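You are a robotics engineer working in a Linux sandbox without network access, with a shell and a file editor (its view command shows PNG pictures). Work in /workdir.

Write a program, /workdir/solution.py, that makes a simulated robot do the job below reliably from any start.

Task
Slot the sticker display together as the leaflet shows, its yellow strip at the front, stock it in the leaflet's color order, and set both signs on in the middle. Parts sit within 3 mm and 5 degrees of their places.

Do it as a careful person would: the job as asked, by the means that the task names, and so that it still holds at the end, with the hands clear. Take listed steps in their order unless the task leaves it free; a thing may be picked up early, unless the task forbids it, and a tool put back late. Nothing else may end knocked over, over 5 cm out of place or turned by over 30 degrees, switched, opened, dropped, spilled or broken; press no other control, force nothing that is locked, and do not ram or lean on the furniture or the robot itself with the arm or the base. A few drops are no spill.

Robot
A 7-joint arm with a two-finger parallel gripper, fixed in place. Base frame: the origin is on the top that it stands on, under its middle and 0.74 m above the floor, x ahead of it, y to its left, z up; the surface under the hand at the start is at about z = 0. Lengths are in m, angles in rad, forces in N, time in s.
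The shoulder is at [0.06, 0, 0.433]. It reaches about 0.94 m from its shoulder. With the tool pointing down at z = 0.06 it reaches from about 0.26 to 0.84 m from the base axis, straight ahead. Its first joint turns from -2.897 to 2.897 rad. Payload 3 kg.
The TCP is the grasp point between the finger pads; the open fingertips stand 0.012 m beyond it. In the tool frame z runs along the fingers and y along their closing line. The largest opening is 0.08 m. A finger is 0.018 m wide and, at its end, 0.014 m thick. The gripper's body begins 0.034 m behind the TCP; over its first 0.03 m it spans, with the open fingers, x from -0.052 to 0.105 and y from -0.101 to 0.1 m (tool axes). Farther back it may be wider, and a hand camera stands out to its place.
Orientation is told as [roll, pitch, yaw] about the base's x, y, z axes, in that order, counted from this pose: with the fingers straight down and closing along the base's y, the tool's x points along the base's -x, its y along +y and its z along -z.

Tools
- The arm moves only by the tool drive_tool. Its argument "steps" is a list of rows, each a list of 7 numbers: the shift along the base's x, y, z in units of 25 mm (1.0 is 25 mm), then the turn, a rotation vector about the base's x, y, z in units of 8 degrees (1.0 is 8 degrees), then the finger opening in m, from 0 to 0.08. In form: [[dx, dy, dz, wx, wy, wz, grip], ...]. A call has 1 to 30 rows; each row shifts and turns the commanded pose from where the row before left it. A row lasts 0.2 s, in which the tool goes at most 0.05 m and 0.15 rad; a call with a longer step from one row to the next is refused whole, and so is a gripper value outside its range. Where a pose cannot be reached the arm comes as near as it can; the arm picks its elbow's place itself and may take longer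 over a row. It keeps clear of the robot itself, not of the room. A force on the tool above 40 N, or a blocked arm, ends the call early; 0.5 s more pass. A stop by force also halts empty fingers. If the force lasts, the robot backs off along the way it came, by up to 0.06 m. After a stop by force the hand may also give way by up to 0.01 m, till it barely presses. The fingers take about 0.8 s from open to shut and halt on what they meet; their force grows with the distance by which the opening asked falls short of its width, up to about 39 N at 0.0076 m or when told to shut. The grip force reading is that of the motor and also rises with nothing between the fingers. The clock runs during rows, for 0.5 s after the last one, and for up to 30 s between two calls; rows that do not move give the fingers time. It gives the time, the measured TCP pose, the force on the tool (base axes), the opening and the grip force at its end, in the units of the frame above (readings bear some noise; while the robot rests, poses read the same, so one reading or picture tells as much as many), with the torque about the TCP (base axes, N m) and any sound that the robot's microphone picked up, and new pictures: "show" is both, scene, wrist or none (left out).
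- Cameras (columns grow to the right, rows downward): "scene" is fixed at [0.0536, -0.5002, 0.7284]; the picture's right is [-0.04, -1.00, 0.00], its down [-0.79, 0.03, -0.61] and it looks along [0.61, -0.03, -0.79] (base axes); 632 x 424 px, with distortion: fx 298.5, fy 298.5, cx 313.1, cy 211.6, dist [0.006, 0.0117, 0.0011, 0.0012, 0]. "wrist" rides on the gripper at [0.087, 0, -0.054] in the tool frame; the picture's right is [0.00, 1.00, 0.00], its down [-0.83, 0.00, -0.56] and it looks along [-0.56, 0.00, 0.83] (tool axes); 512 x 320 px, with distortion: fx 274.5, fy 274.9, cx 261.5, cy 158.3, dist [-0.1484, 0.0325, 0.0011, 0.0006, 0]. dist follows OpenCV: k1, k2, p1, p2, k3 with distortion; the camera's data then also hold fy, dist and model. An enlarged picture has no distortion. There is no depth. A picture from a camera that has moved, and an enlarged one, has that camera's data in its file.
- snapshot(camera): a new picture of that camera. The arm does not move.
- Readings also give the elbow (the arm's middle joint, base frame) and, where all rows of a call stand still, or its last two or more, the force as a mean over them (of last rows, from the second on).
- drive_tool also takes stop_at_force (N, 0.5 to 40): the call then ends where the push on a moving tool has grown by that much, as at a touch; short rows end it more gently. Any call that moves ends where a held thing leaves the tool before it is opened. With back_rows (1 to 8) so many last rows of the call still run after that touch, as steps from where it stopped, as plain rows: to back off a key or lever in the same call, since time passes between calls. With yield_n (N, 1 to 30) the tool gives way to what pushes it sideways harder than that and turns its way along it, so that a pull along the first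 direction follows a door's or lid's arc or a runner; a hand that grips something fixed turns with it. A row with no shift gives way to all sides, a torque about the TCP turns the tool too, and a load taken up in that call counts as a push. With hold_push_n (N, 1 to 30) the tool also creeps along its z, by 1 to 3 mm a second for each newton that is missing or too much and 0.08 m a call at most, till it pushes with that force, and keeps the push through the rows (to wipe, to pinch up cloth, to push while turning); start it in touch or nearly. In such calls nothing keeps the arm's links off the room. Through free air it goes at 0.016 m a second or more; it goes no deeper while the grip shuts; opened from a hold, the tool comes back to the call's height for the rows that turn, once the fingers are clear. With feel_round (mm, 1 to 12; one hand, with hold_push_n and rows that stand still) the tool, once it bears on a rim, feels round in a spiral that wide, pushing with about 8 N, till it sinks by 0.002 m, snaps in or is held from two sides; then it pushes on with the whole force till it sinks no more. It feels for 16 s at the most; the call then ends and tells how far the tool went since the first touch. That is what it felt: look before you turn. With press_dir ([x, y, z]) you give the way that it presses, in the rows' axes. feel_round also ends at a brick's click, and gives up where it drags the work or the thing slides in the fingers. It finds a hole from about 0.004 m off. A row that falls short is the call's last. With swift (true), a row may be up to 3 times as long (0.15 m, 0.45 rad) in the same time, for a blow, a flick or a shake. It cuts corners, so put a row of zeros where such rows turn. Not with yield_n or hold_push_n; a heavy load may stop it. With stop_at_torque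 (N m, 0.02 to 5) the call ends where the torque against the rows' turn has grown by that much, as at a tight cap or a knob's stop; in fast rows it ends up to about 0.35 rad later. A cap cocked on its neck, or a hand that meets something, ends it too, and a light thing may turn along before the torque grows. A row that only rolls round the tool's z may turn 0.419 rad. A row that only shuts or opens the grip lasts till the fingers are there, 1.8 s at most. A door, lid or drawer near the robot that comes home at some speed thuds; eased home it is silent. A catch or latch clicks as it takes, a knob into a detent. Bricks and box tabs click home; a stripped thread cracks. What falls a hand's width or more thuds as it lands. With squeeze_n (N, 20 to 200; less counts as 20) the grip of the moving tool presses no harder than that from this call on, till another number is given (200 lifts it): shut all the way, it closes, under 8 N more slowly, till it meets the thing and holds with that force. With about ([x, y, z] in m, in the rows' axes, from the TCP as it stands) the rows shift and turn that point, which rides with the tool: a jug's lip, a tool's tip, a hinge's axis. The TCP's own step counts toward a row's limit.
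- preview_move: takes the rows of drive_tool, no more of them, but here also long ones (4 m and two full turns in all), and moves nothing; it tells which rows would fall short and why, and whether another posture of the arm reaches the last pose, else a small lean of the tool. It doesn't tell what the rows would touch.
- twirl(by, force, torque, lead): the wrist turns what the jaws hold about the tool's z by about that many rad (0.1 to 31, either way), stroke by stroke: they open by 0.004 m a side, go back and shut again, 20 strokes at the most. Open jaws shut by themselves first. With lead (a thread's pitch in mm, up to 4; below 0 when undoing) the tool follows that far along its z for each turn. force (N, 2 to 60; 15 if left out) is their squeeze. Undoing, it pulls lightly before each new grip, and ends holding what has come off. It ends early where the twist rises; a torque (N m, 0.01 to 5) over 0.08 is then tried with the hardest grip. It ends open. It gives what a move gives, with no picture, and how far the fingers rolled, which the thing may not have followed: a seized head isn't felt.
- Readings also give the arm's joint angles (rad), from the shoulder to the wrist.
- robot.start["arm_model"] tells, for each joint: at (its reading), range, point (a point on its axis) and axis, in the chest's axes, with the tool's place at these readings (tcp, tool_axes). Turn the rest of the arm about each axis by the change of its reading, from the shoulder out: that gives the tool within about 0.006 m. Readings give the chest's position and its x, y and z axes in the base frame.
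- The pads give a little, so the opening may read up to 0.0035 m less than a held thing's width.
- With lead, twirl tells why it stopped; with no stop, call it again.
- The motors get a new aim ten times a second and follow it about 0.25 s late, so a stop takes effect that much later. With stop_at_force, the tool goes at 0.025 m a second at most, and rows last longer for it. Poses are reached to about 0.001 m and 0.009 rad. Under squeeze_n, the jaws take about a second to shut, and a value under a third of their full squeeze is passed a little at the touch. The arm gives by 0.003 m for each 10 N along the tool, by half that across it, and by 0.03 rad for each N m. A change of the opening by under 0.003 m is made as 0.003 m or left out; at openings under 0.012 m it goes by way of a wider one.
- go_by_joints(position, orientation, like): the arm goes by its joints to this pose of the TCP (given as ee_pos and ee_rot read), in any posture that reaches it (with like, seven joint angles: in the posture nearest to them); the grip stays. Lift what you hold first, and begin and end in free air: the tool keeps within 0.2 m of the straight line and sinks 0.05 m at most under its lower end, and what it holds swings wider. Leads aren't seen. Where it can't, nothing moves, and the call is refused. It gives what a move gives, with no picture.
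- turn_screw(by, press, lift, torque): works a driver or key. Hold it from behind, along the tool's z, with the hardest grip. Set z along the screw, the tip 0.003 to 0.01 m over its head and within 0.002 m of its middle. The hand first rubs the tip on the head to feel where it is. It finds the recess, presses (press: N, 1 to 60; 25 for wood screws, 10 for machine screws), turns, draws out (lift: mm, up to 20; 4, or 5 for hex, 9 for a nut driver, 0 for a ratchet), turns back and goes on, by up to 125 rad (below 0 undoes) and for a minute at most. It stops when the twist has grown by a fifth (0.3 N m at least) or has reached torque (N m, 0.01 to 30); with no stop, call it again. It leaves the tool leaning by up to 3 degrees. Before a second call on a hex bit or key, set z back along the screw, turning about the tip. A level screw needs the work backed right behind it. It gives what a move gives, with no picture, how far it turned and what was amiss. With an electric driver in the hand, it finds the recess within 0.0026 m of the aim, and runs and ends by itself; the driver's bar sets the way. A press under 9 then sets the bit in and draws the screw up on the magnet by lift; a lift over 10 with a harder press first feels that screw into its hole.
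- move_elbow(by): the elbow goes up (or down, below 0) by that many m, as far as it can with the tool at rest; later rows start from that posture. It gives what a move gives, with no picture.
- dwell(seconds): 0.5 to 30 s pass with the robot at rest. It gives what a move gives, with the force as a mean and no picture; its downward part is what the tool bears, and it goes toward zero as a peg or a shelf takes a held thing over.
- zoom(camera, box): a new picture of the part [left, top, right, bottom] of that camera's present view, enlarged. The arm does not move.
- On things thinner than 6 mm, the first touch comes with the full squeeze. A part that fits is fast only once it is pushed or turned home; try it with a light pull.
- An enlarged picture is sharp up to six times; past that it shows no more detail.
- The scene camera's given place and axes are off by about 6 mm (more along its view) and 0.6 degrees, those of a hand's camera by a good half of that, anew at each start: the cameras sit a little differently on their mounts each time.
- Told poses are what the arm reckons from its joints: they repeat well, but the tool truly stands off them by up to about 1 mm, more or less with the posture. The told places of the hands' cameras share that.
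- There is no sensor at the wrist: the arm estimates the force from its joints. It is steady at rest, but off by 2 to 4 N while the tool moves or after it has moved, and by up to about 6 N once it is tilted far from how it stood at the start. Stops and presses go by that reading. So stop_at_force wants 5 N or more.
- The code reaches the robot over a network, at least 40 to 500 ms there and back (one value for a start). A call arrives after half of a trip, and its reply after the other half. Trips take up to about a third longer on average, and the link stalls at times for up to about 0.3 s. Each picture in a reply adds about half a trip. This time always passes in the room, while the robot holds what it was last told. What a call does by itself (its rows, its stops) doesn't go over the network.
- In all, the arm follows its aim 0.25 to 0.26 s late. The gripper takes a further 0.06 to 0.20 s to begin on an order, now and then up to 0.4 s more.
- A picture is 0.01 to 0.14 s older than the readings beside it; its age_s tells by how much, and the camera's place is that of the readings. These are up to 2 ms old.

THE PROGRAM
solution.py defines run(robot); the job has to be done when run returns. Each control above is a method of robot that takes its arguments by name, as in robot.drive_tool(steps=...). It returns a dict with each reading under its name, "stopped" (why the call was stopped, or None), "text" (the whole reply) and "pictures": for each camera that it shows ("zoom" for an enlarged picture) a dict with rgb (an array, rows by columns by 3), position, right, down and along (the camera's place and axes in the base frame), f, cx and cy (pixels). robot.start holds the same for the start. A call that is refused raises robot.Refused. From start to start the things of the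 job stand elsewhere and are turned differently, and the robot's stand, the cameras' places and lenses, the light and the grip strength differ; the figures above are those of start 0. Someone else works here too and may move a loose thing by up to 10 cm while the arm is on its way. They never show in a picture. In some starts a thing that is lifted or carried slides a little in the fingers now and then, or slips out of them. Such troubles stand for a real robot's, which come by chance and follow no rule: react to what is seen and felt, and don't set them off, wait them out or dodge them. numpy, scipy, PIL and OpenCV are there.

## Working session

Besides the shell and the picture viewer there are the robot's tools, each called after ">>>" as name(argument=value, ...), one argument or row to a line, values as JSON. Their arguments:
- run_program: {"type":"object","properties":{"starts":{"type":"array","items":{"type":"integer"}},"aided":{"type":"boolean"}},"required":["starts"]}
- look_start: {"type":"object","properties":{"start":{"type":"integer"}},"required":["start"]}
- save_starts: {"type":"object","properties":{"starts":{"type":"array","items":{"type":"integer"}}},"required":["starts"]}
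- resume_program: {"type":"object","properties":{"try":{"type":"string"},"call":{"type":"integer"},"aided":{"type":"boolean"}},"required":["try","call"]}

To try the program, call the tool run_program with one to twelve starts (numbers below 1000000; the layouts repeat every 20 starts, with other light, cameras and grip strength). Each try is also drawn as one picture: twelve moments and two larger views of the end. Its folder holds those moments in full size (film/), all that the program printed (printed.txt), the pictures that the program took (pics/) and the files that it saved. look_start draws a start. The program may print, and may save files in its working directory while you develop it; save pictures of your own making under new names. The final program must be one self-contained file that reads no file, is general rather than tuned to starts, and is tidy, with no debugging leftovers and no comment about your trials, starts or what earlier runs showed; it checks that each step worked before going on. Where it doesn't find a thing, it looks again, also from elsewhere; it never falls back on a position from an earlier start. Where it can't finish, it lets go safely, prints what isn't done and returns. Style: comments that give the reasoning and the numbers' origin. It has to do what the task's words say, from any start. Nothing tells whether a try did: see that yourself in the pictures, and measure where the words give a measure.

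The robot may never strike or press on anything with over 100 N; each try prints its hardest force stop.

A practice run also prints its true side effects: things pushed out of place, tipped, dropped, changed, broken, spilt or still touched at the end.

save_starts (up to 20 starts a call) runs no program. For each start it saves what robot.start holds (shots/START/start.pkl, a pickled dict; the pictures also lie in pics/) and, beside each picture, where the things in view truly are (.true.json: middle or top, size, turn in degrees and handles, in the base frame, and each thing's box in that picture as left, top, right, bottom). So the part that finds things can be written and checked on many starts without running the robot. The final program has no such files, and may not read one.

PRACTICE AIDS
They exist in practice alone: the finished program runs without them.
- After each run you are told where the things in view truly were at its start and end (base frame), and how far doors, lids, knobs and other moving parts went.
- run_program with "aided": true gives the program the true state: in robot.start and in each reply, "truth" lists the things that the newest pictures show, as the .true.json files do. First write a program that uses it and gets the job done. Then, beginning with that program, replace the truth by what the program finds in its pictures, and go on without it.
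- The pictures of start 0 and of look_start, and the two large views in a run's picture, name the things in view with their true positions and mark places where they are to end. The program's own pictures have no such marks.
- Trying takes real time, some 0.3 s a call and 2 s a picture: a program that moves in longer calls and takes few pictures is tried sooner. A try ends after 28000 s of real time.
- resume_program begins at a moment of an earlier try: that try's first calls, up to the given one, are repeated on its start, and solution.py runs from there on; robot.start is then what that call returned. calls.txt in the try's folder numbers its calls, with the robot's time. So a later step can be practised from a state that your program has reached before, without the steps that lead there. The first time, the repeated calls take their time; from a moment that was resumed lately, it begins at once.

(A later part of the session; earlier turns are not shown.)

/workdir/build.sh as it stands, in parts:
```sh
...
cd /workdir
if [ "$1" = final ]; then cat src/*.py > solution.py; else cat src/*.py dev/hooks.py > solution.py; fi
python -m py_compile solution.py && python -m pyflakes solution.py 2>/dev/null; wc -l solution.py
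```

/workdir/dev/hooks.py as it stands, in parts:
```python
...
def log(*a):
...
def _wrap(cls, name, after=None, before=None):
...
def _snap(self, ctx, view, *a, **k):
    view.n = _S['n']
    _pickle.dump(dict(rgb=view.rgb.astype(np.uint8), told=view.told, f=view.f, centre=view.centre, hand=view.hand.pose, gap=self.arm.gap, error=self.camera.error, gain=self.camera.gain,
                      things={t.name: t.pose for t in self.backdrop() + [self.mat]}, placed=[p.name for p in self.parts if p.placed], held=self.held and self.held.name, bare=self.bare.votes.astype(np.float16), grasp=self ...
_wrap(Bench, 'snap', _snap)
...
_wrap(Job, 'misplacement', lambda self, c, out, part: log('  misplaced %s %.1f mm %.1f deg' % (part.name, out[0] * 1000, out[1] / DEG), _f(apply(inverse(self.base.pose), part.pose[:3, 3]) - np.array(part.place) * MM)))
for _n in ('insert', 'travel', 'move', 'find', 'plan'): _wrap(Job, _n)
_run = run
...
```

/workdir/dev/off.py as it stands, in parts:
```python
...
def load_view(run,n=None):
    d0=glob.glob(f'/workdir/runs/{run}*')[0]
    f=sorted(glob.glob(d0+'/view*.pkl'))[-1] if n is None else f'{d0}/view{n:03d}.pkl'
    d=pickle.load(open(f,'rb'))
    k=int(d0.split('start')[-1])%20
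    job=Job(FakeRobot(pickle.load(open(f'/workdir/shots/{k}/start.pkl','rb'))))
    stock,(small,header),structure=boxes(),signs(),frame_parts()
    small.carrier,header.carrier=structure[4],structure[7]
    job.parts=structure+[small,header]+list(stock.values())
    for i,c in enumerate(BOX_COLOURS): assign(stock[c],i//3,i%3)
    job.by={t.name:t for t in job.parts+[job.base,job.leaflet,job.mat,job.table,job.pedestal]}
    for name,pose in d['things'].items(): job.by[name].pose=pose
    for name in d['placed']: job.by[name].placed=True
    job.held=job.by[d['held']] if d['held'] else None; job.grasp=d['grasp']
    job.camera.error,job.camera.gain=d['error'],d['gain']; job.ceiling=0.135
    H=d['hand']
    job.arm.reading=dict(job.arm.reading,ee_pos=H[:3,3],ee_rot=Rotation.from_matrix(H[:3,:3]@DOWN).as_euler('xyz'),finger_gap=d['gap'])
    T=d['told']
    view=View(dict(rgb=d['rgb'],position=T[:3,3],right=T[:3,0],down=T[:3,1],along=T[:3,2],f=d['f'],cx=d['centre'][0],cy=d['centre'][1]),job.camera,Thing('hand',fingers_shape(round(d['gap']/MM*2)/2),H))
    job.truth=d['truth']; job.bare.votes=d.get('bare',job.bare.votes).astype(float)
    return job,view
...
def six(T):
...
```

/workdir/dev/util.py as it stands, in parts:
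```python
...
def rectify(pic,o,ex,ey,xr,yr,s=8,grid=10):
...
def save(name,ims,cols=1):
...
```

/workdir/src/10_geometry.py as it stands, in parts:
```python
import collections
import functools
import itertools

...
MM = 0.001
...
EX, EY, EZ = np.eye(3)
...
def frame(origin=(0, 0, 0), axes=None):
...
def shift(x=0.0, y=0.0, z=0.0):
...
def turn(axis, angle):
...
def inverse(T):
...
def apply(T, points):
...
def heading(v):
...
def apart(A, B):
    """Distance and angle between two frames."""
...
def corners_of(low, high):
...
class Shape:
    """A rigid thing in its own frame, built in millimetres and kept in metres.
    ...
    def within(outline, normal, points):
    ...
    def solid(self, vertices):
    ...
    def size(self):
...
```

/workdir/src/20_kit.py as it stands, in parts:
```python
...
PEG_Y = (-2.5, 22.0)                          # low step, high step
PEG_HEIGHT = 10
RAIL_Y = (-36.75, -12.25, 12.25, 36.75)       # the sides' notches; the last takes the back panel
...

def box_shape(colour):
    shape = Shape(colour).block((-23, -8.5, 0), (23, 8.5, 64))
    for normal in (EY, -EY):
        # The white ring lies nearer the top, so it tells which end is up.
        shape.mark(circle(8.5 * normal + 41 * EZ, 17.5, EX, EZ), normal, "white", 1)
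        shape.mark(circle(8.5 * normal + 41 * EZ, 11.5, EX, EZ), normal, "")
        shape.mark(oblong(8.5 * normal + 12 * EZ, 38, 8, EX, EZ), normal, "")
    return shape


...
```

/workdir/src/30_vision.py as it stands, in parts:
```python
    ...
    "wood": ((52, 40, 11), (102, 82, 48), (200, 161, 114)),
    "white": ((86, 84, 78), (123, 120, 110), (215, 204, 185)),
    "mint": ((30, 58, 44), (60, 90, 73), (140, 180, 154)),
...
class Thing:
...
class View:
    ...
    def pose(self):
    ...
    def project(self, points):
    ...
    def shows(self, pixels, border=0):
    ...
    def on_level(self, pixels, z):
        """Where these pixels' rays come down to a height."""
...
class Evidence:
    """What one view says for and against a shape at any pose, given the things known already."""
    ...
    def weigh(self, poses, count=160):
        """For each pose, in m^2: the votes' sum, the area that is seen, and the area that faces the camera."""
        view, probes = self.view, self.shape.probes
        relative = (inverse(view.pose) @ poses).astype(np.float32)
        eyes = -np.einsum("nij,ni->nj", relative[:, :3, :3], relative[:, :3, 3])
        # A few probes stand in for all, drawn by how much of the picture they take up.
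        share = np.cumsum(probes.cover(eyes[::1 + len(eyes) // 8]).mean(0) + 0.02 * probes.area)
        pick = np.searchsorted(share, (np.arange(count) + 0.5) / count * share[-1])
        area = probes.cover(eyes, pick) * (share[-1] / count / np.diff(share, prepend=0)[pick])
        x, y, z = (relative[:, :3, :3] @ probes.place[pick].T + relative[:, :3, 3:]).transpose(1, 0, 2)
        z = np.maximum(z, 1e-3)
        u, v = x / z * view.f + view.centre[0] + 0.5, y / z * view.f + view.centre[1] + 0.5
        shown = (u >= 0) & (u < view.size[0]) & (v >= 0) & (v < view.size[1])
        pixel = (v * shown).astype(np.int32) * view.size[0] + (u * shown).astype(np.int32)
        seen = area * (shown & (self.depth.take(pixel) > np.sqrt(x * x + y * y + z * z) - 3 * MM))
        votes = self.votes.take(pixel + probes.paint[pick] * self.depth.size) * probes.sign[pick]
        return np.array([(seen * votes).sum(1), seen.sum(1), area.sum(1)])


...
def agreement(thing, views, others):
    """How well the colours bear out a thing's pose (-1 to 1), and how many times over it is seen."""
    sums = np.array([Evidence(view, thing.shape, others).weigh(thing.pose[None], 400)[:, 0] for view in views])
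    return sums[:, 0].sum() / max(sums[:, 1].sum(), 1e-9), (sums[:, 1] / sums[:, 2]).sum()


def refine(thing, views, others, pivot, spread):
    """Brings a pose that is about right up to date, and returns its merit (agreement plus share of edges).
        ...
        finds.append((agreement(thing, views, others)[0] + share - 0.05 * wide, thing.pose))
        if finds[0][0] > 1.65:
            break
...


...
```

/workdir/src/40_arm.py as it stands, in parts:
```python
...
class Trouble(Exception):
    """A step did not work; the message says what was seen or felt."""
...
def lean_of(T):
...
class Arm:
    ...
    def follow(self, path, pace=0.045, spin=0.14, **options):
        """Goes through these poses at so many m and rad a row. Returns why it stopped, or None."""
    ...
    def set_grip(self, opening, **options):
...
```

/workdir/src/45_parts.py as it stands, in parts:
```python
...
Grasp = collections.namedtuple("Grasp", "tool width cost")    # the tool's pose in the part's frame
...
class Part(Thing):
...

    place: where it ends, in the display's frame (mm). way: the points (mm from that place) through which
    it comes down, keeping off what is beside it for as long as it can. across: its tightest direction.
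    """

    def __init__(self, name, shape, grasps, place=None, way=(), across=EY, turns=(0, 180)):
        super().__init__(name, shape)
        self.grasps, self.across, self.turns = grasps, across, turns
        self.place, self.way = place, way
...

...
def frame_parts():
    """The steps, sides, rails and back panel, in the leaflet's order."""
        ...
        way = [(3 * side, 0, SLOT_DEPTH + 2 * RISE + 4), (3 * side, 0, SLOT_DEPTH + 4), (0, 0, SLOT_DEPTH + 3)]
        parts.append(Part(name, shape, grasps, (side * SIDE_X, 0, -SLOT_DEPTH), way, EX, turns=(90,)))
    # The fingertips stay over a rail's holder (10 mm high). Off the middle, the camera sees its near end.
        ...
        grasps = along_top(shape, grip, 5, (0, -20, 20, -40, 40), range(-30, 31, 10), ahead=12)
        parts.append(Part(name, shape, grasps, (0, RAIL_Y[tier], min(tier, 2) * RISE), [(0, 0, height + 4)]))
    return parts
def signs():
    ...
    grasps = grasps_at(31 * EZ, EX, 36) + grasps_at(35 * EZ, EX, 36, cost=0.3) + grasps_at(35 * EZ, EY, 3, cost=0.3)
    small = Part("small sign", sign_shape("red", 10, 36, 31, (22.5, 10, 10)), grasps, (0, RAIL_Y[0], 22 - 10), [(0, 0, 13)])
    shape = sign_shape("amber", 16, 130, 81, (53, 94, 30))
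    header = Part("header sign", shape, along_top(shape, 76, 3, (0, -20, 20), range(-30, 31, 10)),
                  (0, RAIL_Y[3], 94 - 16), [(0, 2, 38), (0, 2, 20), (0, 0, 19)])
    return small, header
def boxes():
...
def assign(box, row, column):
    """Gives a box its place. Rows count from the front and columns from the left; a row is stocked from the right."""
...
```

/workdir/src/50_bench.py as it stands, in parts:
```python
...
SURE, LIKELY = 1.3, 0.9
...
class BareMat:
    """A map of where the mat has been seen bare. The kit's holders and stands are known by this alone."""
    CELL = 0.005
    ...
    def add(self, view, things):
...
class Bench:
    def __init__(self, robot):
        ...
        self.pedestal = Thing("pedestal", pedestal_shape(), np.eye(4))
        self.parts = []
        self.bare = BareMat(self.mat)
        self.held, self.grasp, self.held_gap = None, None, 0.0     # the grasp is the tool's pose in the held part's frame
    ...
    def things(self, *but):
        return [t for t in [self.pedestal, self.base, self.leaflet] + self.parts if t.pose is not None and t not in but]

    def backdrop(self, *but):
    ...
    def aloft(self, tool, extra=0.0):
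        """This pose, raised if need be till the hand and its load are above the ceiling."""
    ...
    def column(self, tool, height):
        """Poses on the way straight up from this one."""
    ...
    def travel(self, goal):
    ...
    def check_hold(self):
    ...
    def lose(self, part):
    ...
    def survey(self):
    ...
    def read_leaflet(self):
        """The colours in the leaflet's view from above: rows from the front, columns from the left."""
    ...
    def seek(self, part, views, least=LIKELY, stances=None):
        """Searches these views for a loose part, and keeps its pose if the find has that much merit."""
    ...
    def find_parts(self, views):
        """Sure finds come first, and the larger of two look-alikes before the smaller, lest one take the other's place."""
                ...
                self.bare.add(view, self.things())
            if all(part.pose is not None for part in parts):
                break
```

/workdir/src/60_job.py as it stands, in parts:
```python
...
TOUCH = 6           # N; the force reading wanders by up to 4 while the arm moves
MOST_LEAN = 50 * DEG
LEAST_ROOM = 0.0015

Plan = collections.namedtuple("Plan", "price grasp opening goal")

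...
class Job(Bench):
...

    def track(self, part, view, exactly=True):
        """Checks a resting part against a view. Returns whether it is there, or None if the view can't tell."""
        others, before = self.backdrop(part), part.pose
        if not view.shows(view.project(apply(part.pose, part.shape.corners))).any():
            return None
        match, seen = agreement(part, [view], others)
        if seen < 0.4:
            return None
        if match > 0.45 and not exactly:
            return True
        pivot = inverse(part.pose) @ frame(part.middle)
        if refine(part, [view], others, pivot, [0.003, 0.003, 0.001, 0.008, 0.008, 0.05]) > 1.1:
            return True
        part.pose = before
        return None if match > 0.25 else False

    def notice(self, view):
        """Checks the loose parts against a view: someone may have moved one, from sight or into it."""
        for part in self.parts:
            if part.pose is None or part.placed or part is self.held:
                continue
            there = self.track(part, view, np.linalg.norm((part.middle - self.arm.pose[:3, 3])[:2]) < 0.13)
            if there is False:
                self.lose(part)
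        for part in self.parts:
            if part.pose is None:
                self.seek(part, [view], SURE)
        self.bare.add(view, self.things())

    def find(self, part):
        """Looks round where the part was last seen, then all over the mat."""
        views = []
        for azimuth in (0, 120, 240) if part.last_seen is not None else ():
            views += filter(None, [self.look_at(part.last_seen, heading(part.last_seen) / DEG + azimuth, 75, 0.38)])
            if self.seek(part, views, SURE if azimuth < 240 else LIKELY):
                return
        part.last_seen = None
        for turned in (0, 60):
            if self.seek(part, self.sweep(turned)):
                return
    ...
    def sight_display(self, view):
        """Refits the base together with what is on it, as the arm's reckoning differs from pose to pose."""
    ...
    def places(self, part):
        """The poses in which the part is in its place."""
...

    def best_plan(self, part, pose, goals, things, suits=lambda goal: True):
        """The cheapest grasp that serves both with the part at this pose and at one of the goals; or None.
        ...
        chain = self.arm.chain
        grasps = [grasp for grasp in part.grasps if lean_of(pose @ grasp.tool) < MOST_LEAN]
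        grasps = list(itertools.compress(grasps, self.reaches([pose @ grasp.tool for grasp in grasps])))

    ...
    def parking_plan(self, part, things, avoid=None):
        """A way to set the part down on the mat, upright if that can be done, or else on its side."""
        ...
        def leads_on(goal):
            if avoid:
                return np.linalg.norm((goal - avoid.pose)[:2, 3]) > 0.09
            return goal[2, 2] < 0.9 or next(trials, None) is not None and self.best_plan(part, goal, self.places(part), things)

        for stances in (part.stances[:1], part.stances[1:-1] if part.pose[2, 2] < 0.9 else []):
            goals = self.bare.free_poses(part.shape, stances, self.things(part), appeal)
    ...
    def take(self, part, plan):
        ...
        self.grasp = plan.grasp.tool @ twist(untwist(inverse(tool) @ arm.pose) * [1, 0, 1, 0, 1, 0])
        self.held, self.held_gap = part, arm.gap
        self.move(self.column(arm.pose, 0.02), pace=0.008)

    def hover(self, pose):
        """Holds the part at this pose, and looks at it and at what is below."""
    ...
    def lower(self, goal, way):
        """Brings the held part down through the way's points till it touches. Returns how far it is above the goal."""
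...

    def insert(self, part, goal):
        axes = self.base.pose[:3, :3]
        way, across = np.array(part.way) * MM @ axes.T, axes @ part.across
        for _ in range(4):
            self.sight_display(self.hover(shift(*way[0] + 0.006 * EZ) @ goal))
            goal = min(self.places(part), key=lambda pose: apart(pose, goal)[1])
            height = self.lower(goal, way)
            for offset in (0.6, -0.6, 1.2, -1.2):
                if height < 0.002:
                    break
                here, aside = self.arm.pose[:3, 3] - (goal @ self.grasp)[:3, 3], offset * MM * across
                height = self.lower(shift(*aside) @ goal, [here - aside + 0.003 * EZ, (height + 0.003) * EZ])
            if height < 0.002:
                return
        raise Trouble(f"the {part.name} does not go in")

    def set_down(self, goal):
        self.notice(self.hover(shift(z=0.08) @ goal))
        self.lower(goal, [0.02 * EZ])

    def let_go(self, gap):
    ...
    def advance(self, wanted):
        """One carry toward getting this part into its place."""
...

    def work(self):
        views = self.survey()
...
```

View /workdir/v/a.png

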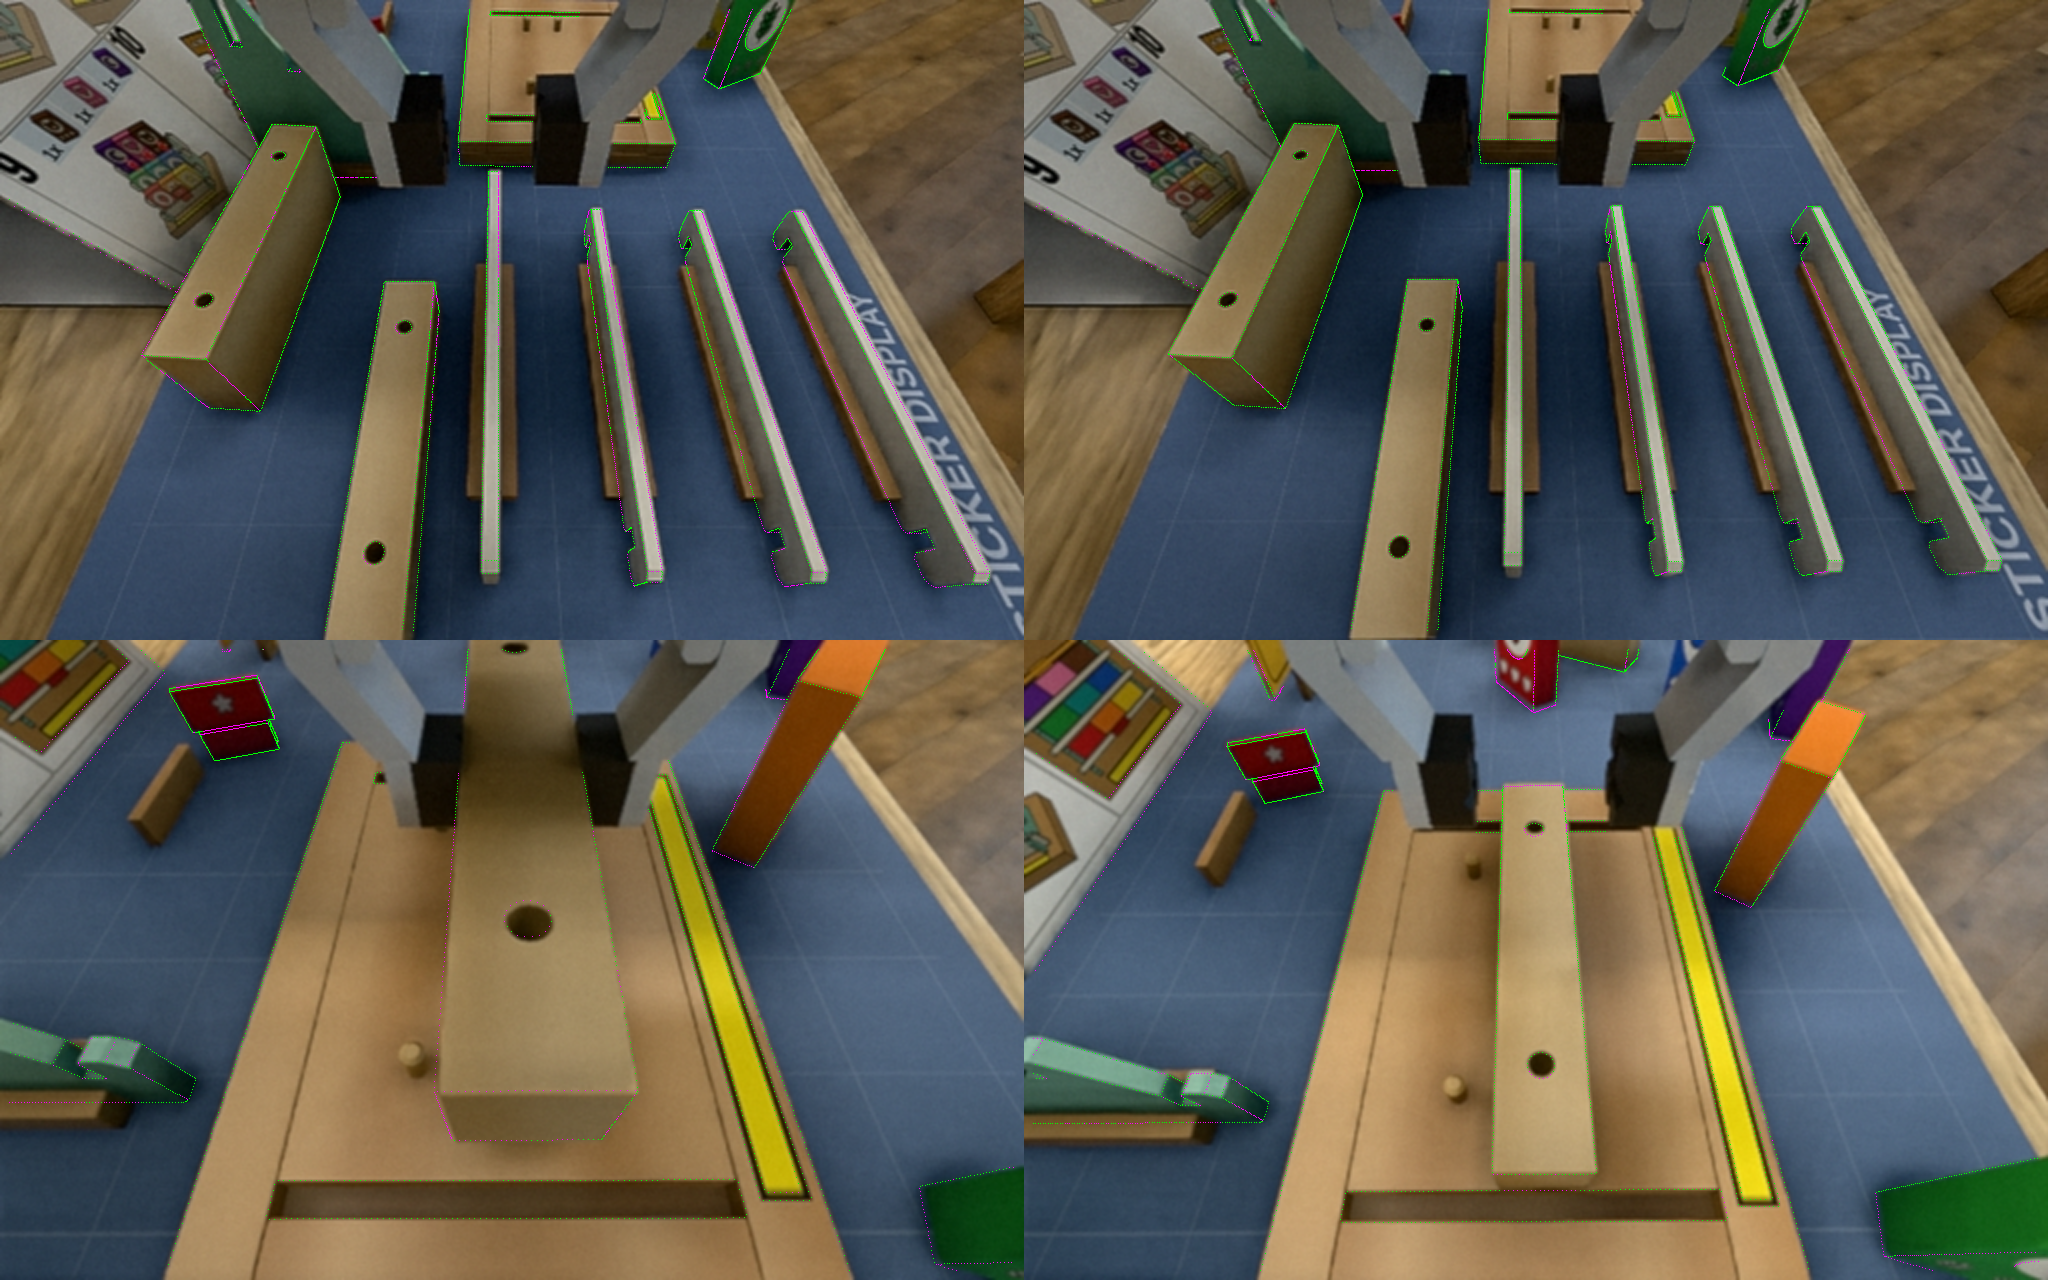

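```bash
cd /workdir; cat > /tmp/t3.py <<'E'
exec(open('/workdir/dev/off.py').read().split("if __name__")[0])
from util import rectify
job,v=load_view('015_start3',28)
print([v.rgb[319-y//2,511-x//2] for x,y in ((940,560),(930,540),(880,420),(790,560),(640,560))])
ims=[]
C=v.pose
pic=dict(position=C[:3,3],right=C[:3,0],down=C[:3,1],along=C[:3,2],f=v.f,cx=v.centre[0],cy=v.centre[1],rgb=v.rgb.astype(np.uint8))
P=job.by['back panel'].pose
ims.append(rectify(pic,apply(P,(0,0,.010)),P[:3,0],P[:3,1],(-95,95),(-20,20),s=5,grid=10))
job,v=load_view('014_start0',21); job.camera.error=load_view('015_start0')[0].camera.error; C=v.pose
pic=dict(position=C[:3,3],right=C[:3,0],down=C[:3,1],along=C[:3,2],f=v.f,cx=v.centre[0],cy=v.centre[1],rgb=v.rgb.astype(np.uint8))
P=load_view('015_start0')[0].by['left side'].pose
ims.append(rectify(pic,apply(P,(0,0,.010)),P[:3,0],P[:3,1],(-95,95),(-20,20),s=5,grid=10))
job,v=load_view('015_start0',44); C=v.pose
pic=dict(position=C[:3,3],right=C[:3,0],down=C[:3,1],along=C[:3,2],f=v.f,cx=v.centre[0],cy=v.centre[1],rgb=v.rgb.astype(np.uint8))
P=job.base.pose
ims.append(np.hstack([rectify(pic,apply(P,(-.045,.022,z)),P[:3,0],P[:3,1],(-8,8),(-7,7),s=14,grid=2) for z in (0,.008,.009,.010)]))
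save('a',ims,1)
E
python /tmp/t3.py
```

```text
[array([72., 72., 66.], dtype=float32), array([35., 47., 61.], dtype=float32), array([94., 88., 77.], dtype=float32), array([74., 74., 69.], dtype=float32), array([75., 74., 70.], dtype=float32)]
```

View /workdir/v/a.png

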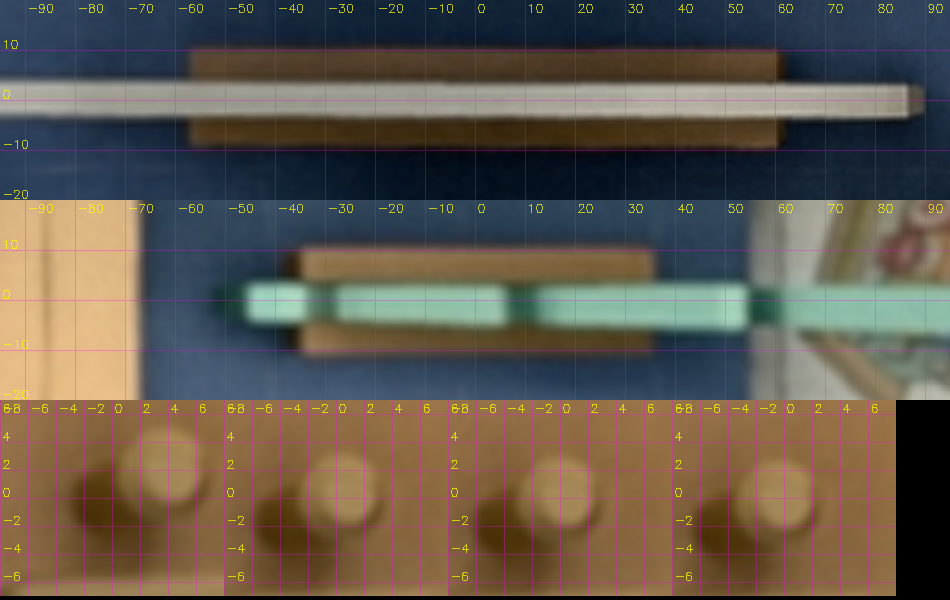

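```bash
cd /workdir; python - <<'E'
p='src/30_vision.py'; s=open(p).read()
s=s.replace('"white": ((86, 84, 78)','"white": ((68, 67, 62)')
s=s.replace('''        """For each pose, in m^2: the votes' sum, the area that is seen, and the area that faces the camera."""''',
'''        """For each pose, in m^2: the votes' sum, the area that is seen, the area that faces the camera,
        and the area that is seen but says nothing."""''')
s=s.replace("seen.sum(1), area.sum(1)])","seen.sum(1), area.sum(1), (seen * (votes == 0)).sum(1)])")
s=s.replace('''    """How well the colours bear out a thing's pose (-1 to 1), and how many times over it is seen."""''',
'''    """How well the colours bear out a thing's pose (-1 to 1), and how many times over it is seen.
    Where it stands before something of its own colour, that counts half."""''')
s=s.replace("return sums[:, 0].sum() / max(","return (sums[:, 0] + 0.5 * sums[:, 3]).sum() / max(")
s=s.replace("if finds[0][0] > 1.65:","if finds[0][0] > 1.5:")
open(p,'w').write(s)

p='src/20_kit.py'; s=open(p).read()
s=s.replace("PEG_HEIGHT = 10","PEG_HEIGHT = 9")
s=s.replace('''def box_shape(''','''def holder_shape(length):
    """The two bars between which a side or a rail stands on the mat."""
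    shape = Shape("wood").solid(corners_of((-length / 2, 3.4, 0), (length / 2, 10, 10)))
    return shape.solid(corners_of((-length / 2, -10, 0), (length / 2, -3.4, 10)))


def box_shape(''')
open(p,'w').write(s)

p='src/45_parts.py'; s=open(p).read()
s=s.replace('''across: its tightest direction.
    """

    def __init__(self, name, shape, grasps, place=None, way=(), across=EY, turns=(0, 180)):
        super().__init__(name, shape)
        self.grasps, self.across, self.turns = grasps, across, turns''','''tight: the directions in which it
    has little play there. turns: the ways round that it may sit (degrees). holder: what it first stands in.
    """

    def __init__(self, name, shape, grasps, place=None, way=(), tight=(EY, EX), turns=(0, 180), holder=None):
        super().__init__(name, shape)
        self.grasps, self.tight, self.turns, self.holder = grasps, tight, turns, holder''')
s=s.replace("way, EX, turns=(90,)))","way, (EX,), (90,), holder_shape(70)))")
s=s.replace("[(0, 0, height + 4)]))","[(0, 0, height + 4)],\n                          holder=holder_shape(118)))")
s=s.replace("[(0, 0, 13)])","[(0, 0, 13)], (EY,))").replace("(0, 0, 19)])","(0, 0, 19)], (EY,))")
open(p,'w').write(s)

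p='src/50_bench.py'; s=open(p).read()
s=s.replace("        self.parts = []\n","        self.parts, self.holders = [], []\n")
s=s.replace("self.leaflet] + self.parts if","self.leaflet] + self.holders + self.parts\n                if")
s=s.replace('''            if all(part.pose is not None for part in parts):
                break
''','''            if all(part.pose is not None for part in parts):
                break
        self.holders = [Thing("holder", part.holder, frame([*part.pose[:2, 3], self.level]) @ turn(EZ, heading(part.pose[:3, 0])))
                        for part in parts if part.holder and part.pose is not None and part.pose[2, 2] > 0.9]
''')
s=s.replace("The kit's holders and stands are known by this alone.","The signs' stands are known by this alone.")
open(p,'w').write(s)

p='src/60_job.py'; s=open(p).read()
i=s.index("    def track("); j=s.index("    def find(")
s=s[:i]+'''    def track(self, part, view, exactly=True):
        """Checks a resting part against a view. Returns whether it is there, or None if the view can't tell."""
        others, before = self.backdrop(part), part.pose
        if not view.shows(view.project(apply(part.pose, part.shape.corners))).any():
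            return None
        match, seen = agreement(part, [view], others)
        if seen < 0.4:
            return None
        if match > 0.4 and not exactly:
            return True
        pivot = inverse(part.pose) @ frame(part.middle)
        if refine(part, [view], others, pivot, [0.003, 0.003, 0.0007, 0.006, 0.006, 0.05]) > 1.15:
            return True
        part.pose = before
        return None if match > 0 else False

    def strayed(self, part, view):
        """Whether the view shows a patch of the part's colour that nothing accounts for, near its old place."""
        patch = Evidence(view, part.shape, self.backdrop()).votes[0] > 0.5
        pixels = np.argwhere(cv2.erode(patch.astype(np.uint8), np.ones((5, 5), np.uint8))[::2, ::2])[:, ::-1] * 2
        return np.isfinite(within(part.middle, 0.13, self.floor)(view.on_level(pixels, self.level + 0.02))).sum() > 100

    def notice(self, view):
        """Checks the loose parts against a view: someone may have moved one, out of sight or into it."""
        for part in self.parts:
            if part.pose is None or part.placed or part is self.held:
                continue
            distance = np.linalg.norm((part.middle - self.arm.pose[:3, 3])[:2])
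            there = self.track(part, view, distance < 0.13)
            if there is False:
                self.lose(part)
            elif there is None and distance < 0.25 and self.strayed(part, view):
                self.seek(part, [view], SURE, [turn(EZ, 0) @ part.stances[0]])
        for part in self.parts:
            if part.pose is None:
                self.seek(part, [view], SURE)
        self.bare.add(view, self.things())

'''.replace("[turn(EZ, 0) @ part.stances[0]]","part.stances[:1]")+s[j:]

s=s.replace("    def best_plan(self, part, pose, goals, things, suits=lambda goal: True):","    def best_plan(self, part, pose, goals, things, suits=lambda goal: True):")
s=s.replace("""        grasps = [grasp for grasp in part.grasps if lean_of(pose @ grasp.tool) < MOST_LEAN]
""","""        grasps = [Grasp(self.grasp, self.held_gap + 0.001, 0)] if part is self.held else part.grasps
        grasps = [grasp for grasp in grasps if lean_of(pose @ grasp.tool) < MOST_LEAN]
""")
s=s.replace("""            if avoid:
                return np.linalg.norm((goal - avoid.pose)[:2, 3]) > 0.09
            return goal[2, 2] < 0.9 or next(""","""            if avoid:
                return np.linalg.norm((goal - avoid.pose)[:2, 3]) > 0.09
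            return goal[2, 2] < 0.9 or part is self.held or next(""")
i=s.index("    def insert("); j=s.index("    def set_down(")
s=s[:i]+'''    def insert(self, part, goal):
        """The tightest fits leave 0.4 mm a side, and the arm's aim has steps of 1 mm. So a part that lands
        on a rim is lifted off it and tried a little to one side; after a round of that, it is looked at anew."""
        axes = self.base.pose[:3, :3]
        way = np.array(part.way) * MM @ axes.T
        offsets = [size * sign * MM * axes @ direction for size in (0.6, 1.2) for direction in part.tight for sign in (1, -1)]
        for _ in range(4):
            self.sight_display(self.hover(shift(*way[0] + 0.006 * EZ) @ goal))
            goal = min(self.places(part), key=lambda pose: apart(pose, goal)[1])
            height = self.lower(goal, way)
            for aside in [0 * EZ] + offsets:
                if height < SEATED:
                    break
                here = self.arm.pose[:3, 3] - (goal @ self.grasp)[:3, 3]
                height = self.lower(shift(*aside) @ goal, [here - aside + 0.002 * EZ, (height + 0.002) * EZ])
            if height < SEATED:
                return
        raise Trouble(f"the {part.name} does not go in")

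'''+s[j:]
s=s.replace("LEAST_ROOM = 0.0015\n","LEAST_ROOM = 0.0015\nSEATED = 0.002      # a part that touches lower than this above its place is home\n")
i=s.index("    def work(")
s=s[:i]+'''    def recover(self):
        """After a step that failed: leaves the hand empty and in free air."""
        arm = self.arm
        if not self.held:
            arm.set_grip(max(arm.grip, arm.gap + 0.008, 0.0122))
        arm.follow(self.column(arm.pose, self.aloft(arm.pose)[2, 3] - arm.pose[2, 3]), pace=0.015)
        self.check_hold()
        if self.held:
            part = self.held
            plan = self.parking_plan(part, self.things(part))
            goal = plan.goal if plan else self.taken_from
            self.travel(shift(z=0.03) @ goal @ self.grasp)
            self.arm.follow([shift(z=-0.03) @ goal @ self.grasp], pace=0.005, stop_at_force=TOUCH)
            self.check_hold()
            self.let_go(max(self.held_gap + 0.01, 0.0122))

    def see_to(self, part):
        """Tries till the part is in its place. Returns what stood in the way, or None."""
        reason = f"the {part.name} does not sit right"
        for _ in range(8):
            try:
                if self.held:
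                    self.recover()
                if not part.placed:
                    self.advance(part)
            except Trouble as trouble:
                reason = str(trouble)
                with contextlib.suppress(Trouble):
                    self.recover()
        return None if part.placed else reason

    def work(self):
        views = self.survey()
        stock, (small, header), structure = boxes(), signs(), frame_parts()
        small.carrier, header.carrier = structure[4], structure[7]
        self.parts = structure + [small, header] + list(stock.values())
        self.find_parts(views)
        order = self.read_leaflet()
        rows = [assign(stock[order[row, column]], row, column) for row in range(3) for column in (2, 1, 0)]
        for part in structure + [small] + rows + [header]:
            reason = self.see_to(part)
            if reason:
                print("Not done:", reason)
                if part in structure:
                    break
        self.travel(self.aloft(self.arm.pose, 0.1))


def run(robot):
    try:
        Job(robot).work()
    except Trouble as trouble:
        print(trouble)
'''
s=s.replace("        self.held, self.held_gap = part, arm.gap\n","        self.held, self.held_gap, self.taken_from = part, arm.gap, part.pose\n")
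open(p,'w').write(s)
p='src/10_geometry.py'; s=open(p).read()
s=s.replace("import collections\n","import collections\nimport contextlib\n"); open(p,'w').write(s)
p='dev/hooks.py'; s=open(p).read()
s=s.replace("things={t.name: t.pose for t in self.backdrop() + [self.mat]}","things={t.name: t.pose for t in self.backdrop() + [self.mat] if t.name != 'holder'}, holders=[(t.shape.size[0], t.pose) for t in self.holders]")
s=s.replace("for _n in ('insert',","_wrap(Job, 'recover', None, lambda self: log('  RECOVER', self.held and self.held.name))\n_wrap(Job, 'strayed', lambda self, c, out, part, view: out and log('  strayed?', part.name))\nfor _n in ('insert', 'approach', 'hover',")
open(p,'w').write(s)
p='dev/off.py'; s=open(p).read()
s=s.replace("    for name in d['placed']","    job.holders=[Thing('holder',holder_shape(l/MM),P) for l,P in d.get('holders',[])]\n    for name in d['placed']")
open(p,'w').write(s)
E
./build.sh; cat > /tmp/t3.py <<'E'
exec(open('/workdir/dev/off.py').read().split("if __name__")[0])
_r=refine
def refine(*a):
    m=_r(*a); print('%.2f'%m,end=' '); return m
for run,n in (('015_start3',28),('015_start3',44),('015_start0',50),('015_start15',36),('015_start0',27)):
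    job,v=load_view(run,n); j0,_=load_view(run,26 if 'start3' in run else 25 if 'start0' in run else 24)
    job.holders = [Thing("holder", part.holder, frame([*part.pose[:2, 3], job.level]) @ turn(EZ, heading(part.pose[:3, 0]))) for part in j0.parts if part.holder and part.pose is not None]
    print(run,n)
    for p in job.parts:
        if p.pose is None: continue
        b=p.pose; t=time.time(); a=agreement(p,[v],job.backdrop(p)); r=job.track(p,v)
        if a[1]>.3: print(p.name,'%.2f %.2f'%a,r,six(inverse(b)@p.pose),'%.2f'%(time.time()-t))
        elif job.strayed(p,v): print('strayed',p.name)
E
python /tmp/t3.py
```

```text
1751 solution.py
015_start3 28
1.88 low step 0.91 0.96 True (0.2 -0.5 0.0)(0.0 -0.0 -0.2) 0.47
1.75 high step 0.78 1.00 True (0.4 -0.4 -0.3)(0.1 -0.1 -0.0) 0.06
right side 0.64 0.36 None (0.0 0.0 0.0)(0.0 0.0 0.0) 0.01
1.42 front rail 0.30 0.75 True (0.5 -0.6 0.2)(-0.1 -0.0 -0.0) 0.11
1.36 middle rail 0.40 0.78 True (-0.4 0.6 0.3)(0.1 0.0 -0.1) 0.11
1.11 rear rail 0.06 0.74 None (0.0 0.0 0.0)(0.0 0.0 0.0) 0.11
1.53 back panel 0.47 1.00 True (-0.1 0.5 0.3)(0.0 0.0 -0.2) 0.05
1.35 green box 0.67 0.64 True (-1.4 -0.2 0.0)(-0.1 -0.0 2.0) 0.10
015_start3 44
1.88 low step 0.91 0.97 True (-0.2 0.1 0.0)(-0.0 -0.0 0.0) 0.09
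1.77 high step 0.81 1.00 True (-0.2 0.1 0.0)(-0.0 0.0 0.1) 0.06
right side 0.67 0.36 None (0.0 0.0 0.0)(0.0 0.0 0.0) 0.01
1.39 front rail 0.40 0.77 True (-0.0 -0.0 0.0)(-0.1 -0.0 0.0) 0.11
1.43 middle rail 0.41 0.79 True (0.2 -0.2 0.1)(0.0 -0.0 0.1) 0.12
1.07 rear rail 0.17 0.75 None (0.0 0.0 0.0)(0.0 0.0 0.0) 0.12
1.39 back panel 0.42 1.00 True (0.3 -0.0 0.1)(0.1 -0.0 0.0) 0.11
1.40 green box 0.64 0.56 True (-0.7 -0.4 0.0)(-0.0 -0.0 0.5) 0.11
015_start0 50
1.50 low step 0.52 1.00 True (0.4 -0.1 0.5)(-0.0 -0.2 -0.1) 0.11
left side 0.61 0.32 None (0.0 0.0 0.0)(0.0 0.0 0.0) 0.01
1.40 small sign 0.61 1.00 True (0.4 -1.7 -0.5)(-0.0 0.0 0.5) 0.12
1.55 red box 0.60 0.48 True (5.6 -4.9 -0.9)(-0.2 0.1 0.4) 0.11
1.75 orange box 0.78 0.99 True (1.4 0.1 -0.2)(0.0 -0.1 0.4) 0.05
green box 0.80 0.39 None (0.0 0.0 0.0)(0.0 0.0 0.0) 0.02
015_start15 36
1.51 low step 0.51 0.89 True (0.3 -0.5 0.4)(-0.0 -0.1 0.2) 0.12
1.35 small sign 0.71 1.00 True (0.5 0.8 -0.8)(0.3 0.1 0.4) 0.12
1.65 orange box 0.72 0.84 True (-0.5 -1.1 -0.5)(-0.1 0.0 -0.3) 0.06
1.69 teal box 0.72 0.96 True (1.0 1.7 0.1)(-0.0 0.0 0.4) 0.06
1.55 purple box 0.83 0.96 True (1.2 0.3 -0.9)(0.0 -0.0 0.8) 0.06
brown box 0.83 0.39 None (0.0 0.0 0.0)(0.0 0.0 0.0) 0.02
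015_start0 27
1.82 low step 0.86 1.00 True (-0.3 -0.0 0.1)(-0.2 0.0 -0.1) 0.10
1.89 high step 0.91 1.00 True (0.2 0.2 0.4)(-0.0 -0.1 0.1) 0.05
1.44 right side 0.62 0.56 True (-0.2 0.2 -0.3)(-0.0 -0.0 -0.2) 0.13
rear rail 0.85 0.30 None (0.0 0.0 0.0)(0.0 0.0 0.0) 0.01
1.82 back panel 0.85 0.74 True (0.1 -0.5 0.2)(0.0 0.0 -0.2) 0.06
small sign 0.57 0.35 None (0.0 0.0 0.0)(0.0 0.0 0.0) 0.01
```

```bash
cd /workdir && ls && wc -l src/*.py dev/*.py
```

```text
__pycache__
build.sh
dev
pics
runs
shots
solution.py
src
start0
v
   259 src/10_geometry.py
   107 src/20_kit.py
   348 src/30_vision.py
   192 src/40_arm.py
   114 src/45_parts.py
   313 src/50_bench.py
   337 src/60_job.py
    87 dev/dims.py
    35 dev/ex1.py
    27 dev/ex2.py
    27 dev/ex3.py
   180 dev/geom_old.py
    81 dev/hooks.py
    48 dev/lib0.py
    12 dev/mont.py
    58 dev/off.py
    34 dev/util.py
    12 dev/vis.py
  2271 total
```

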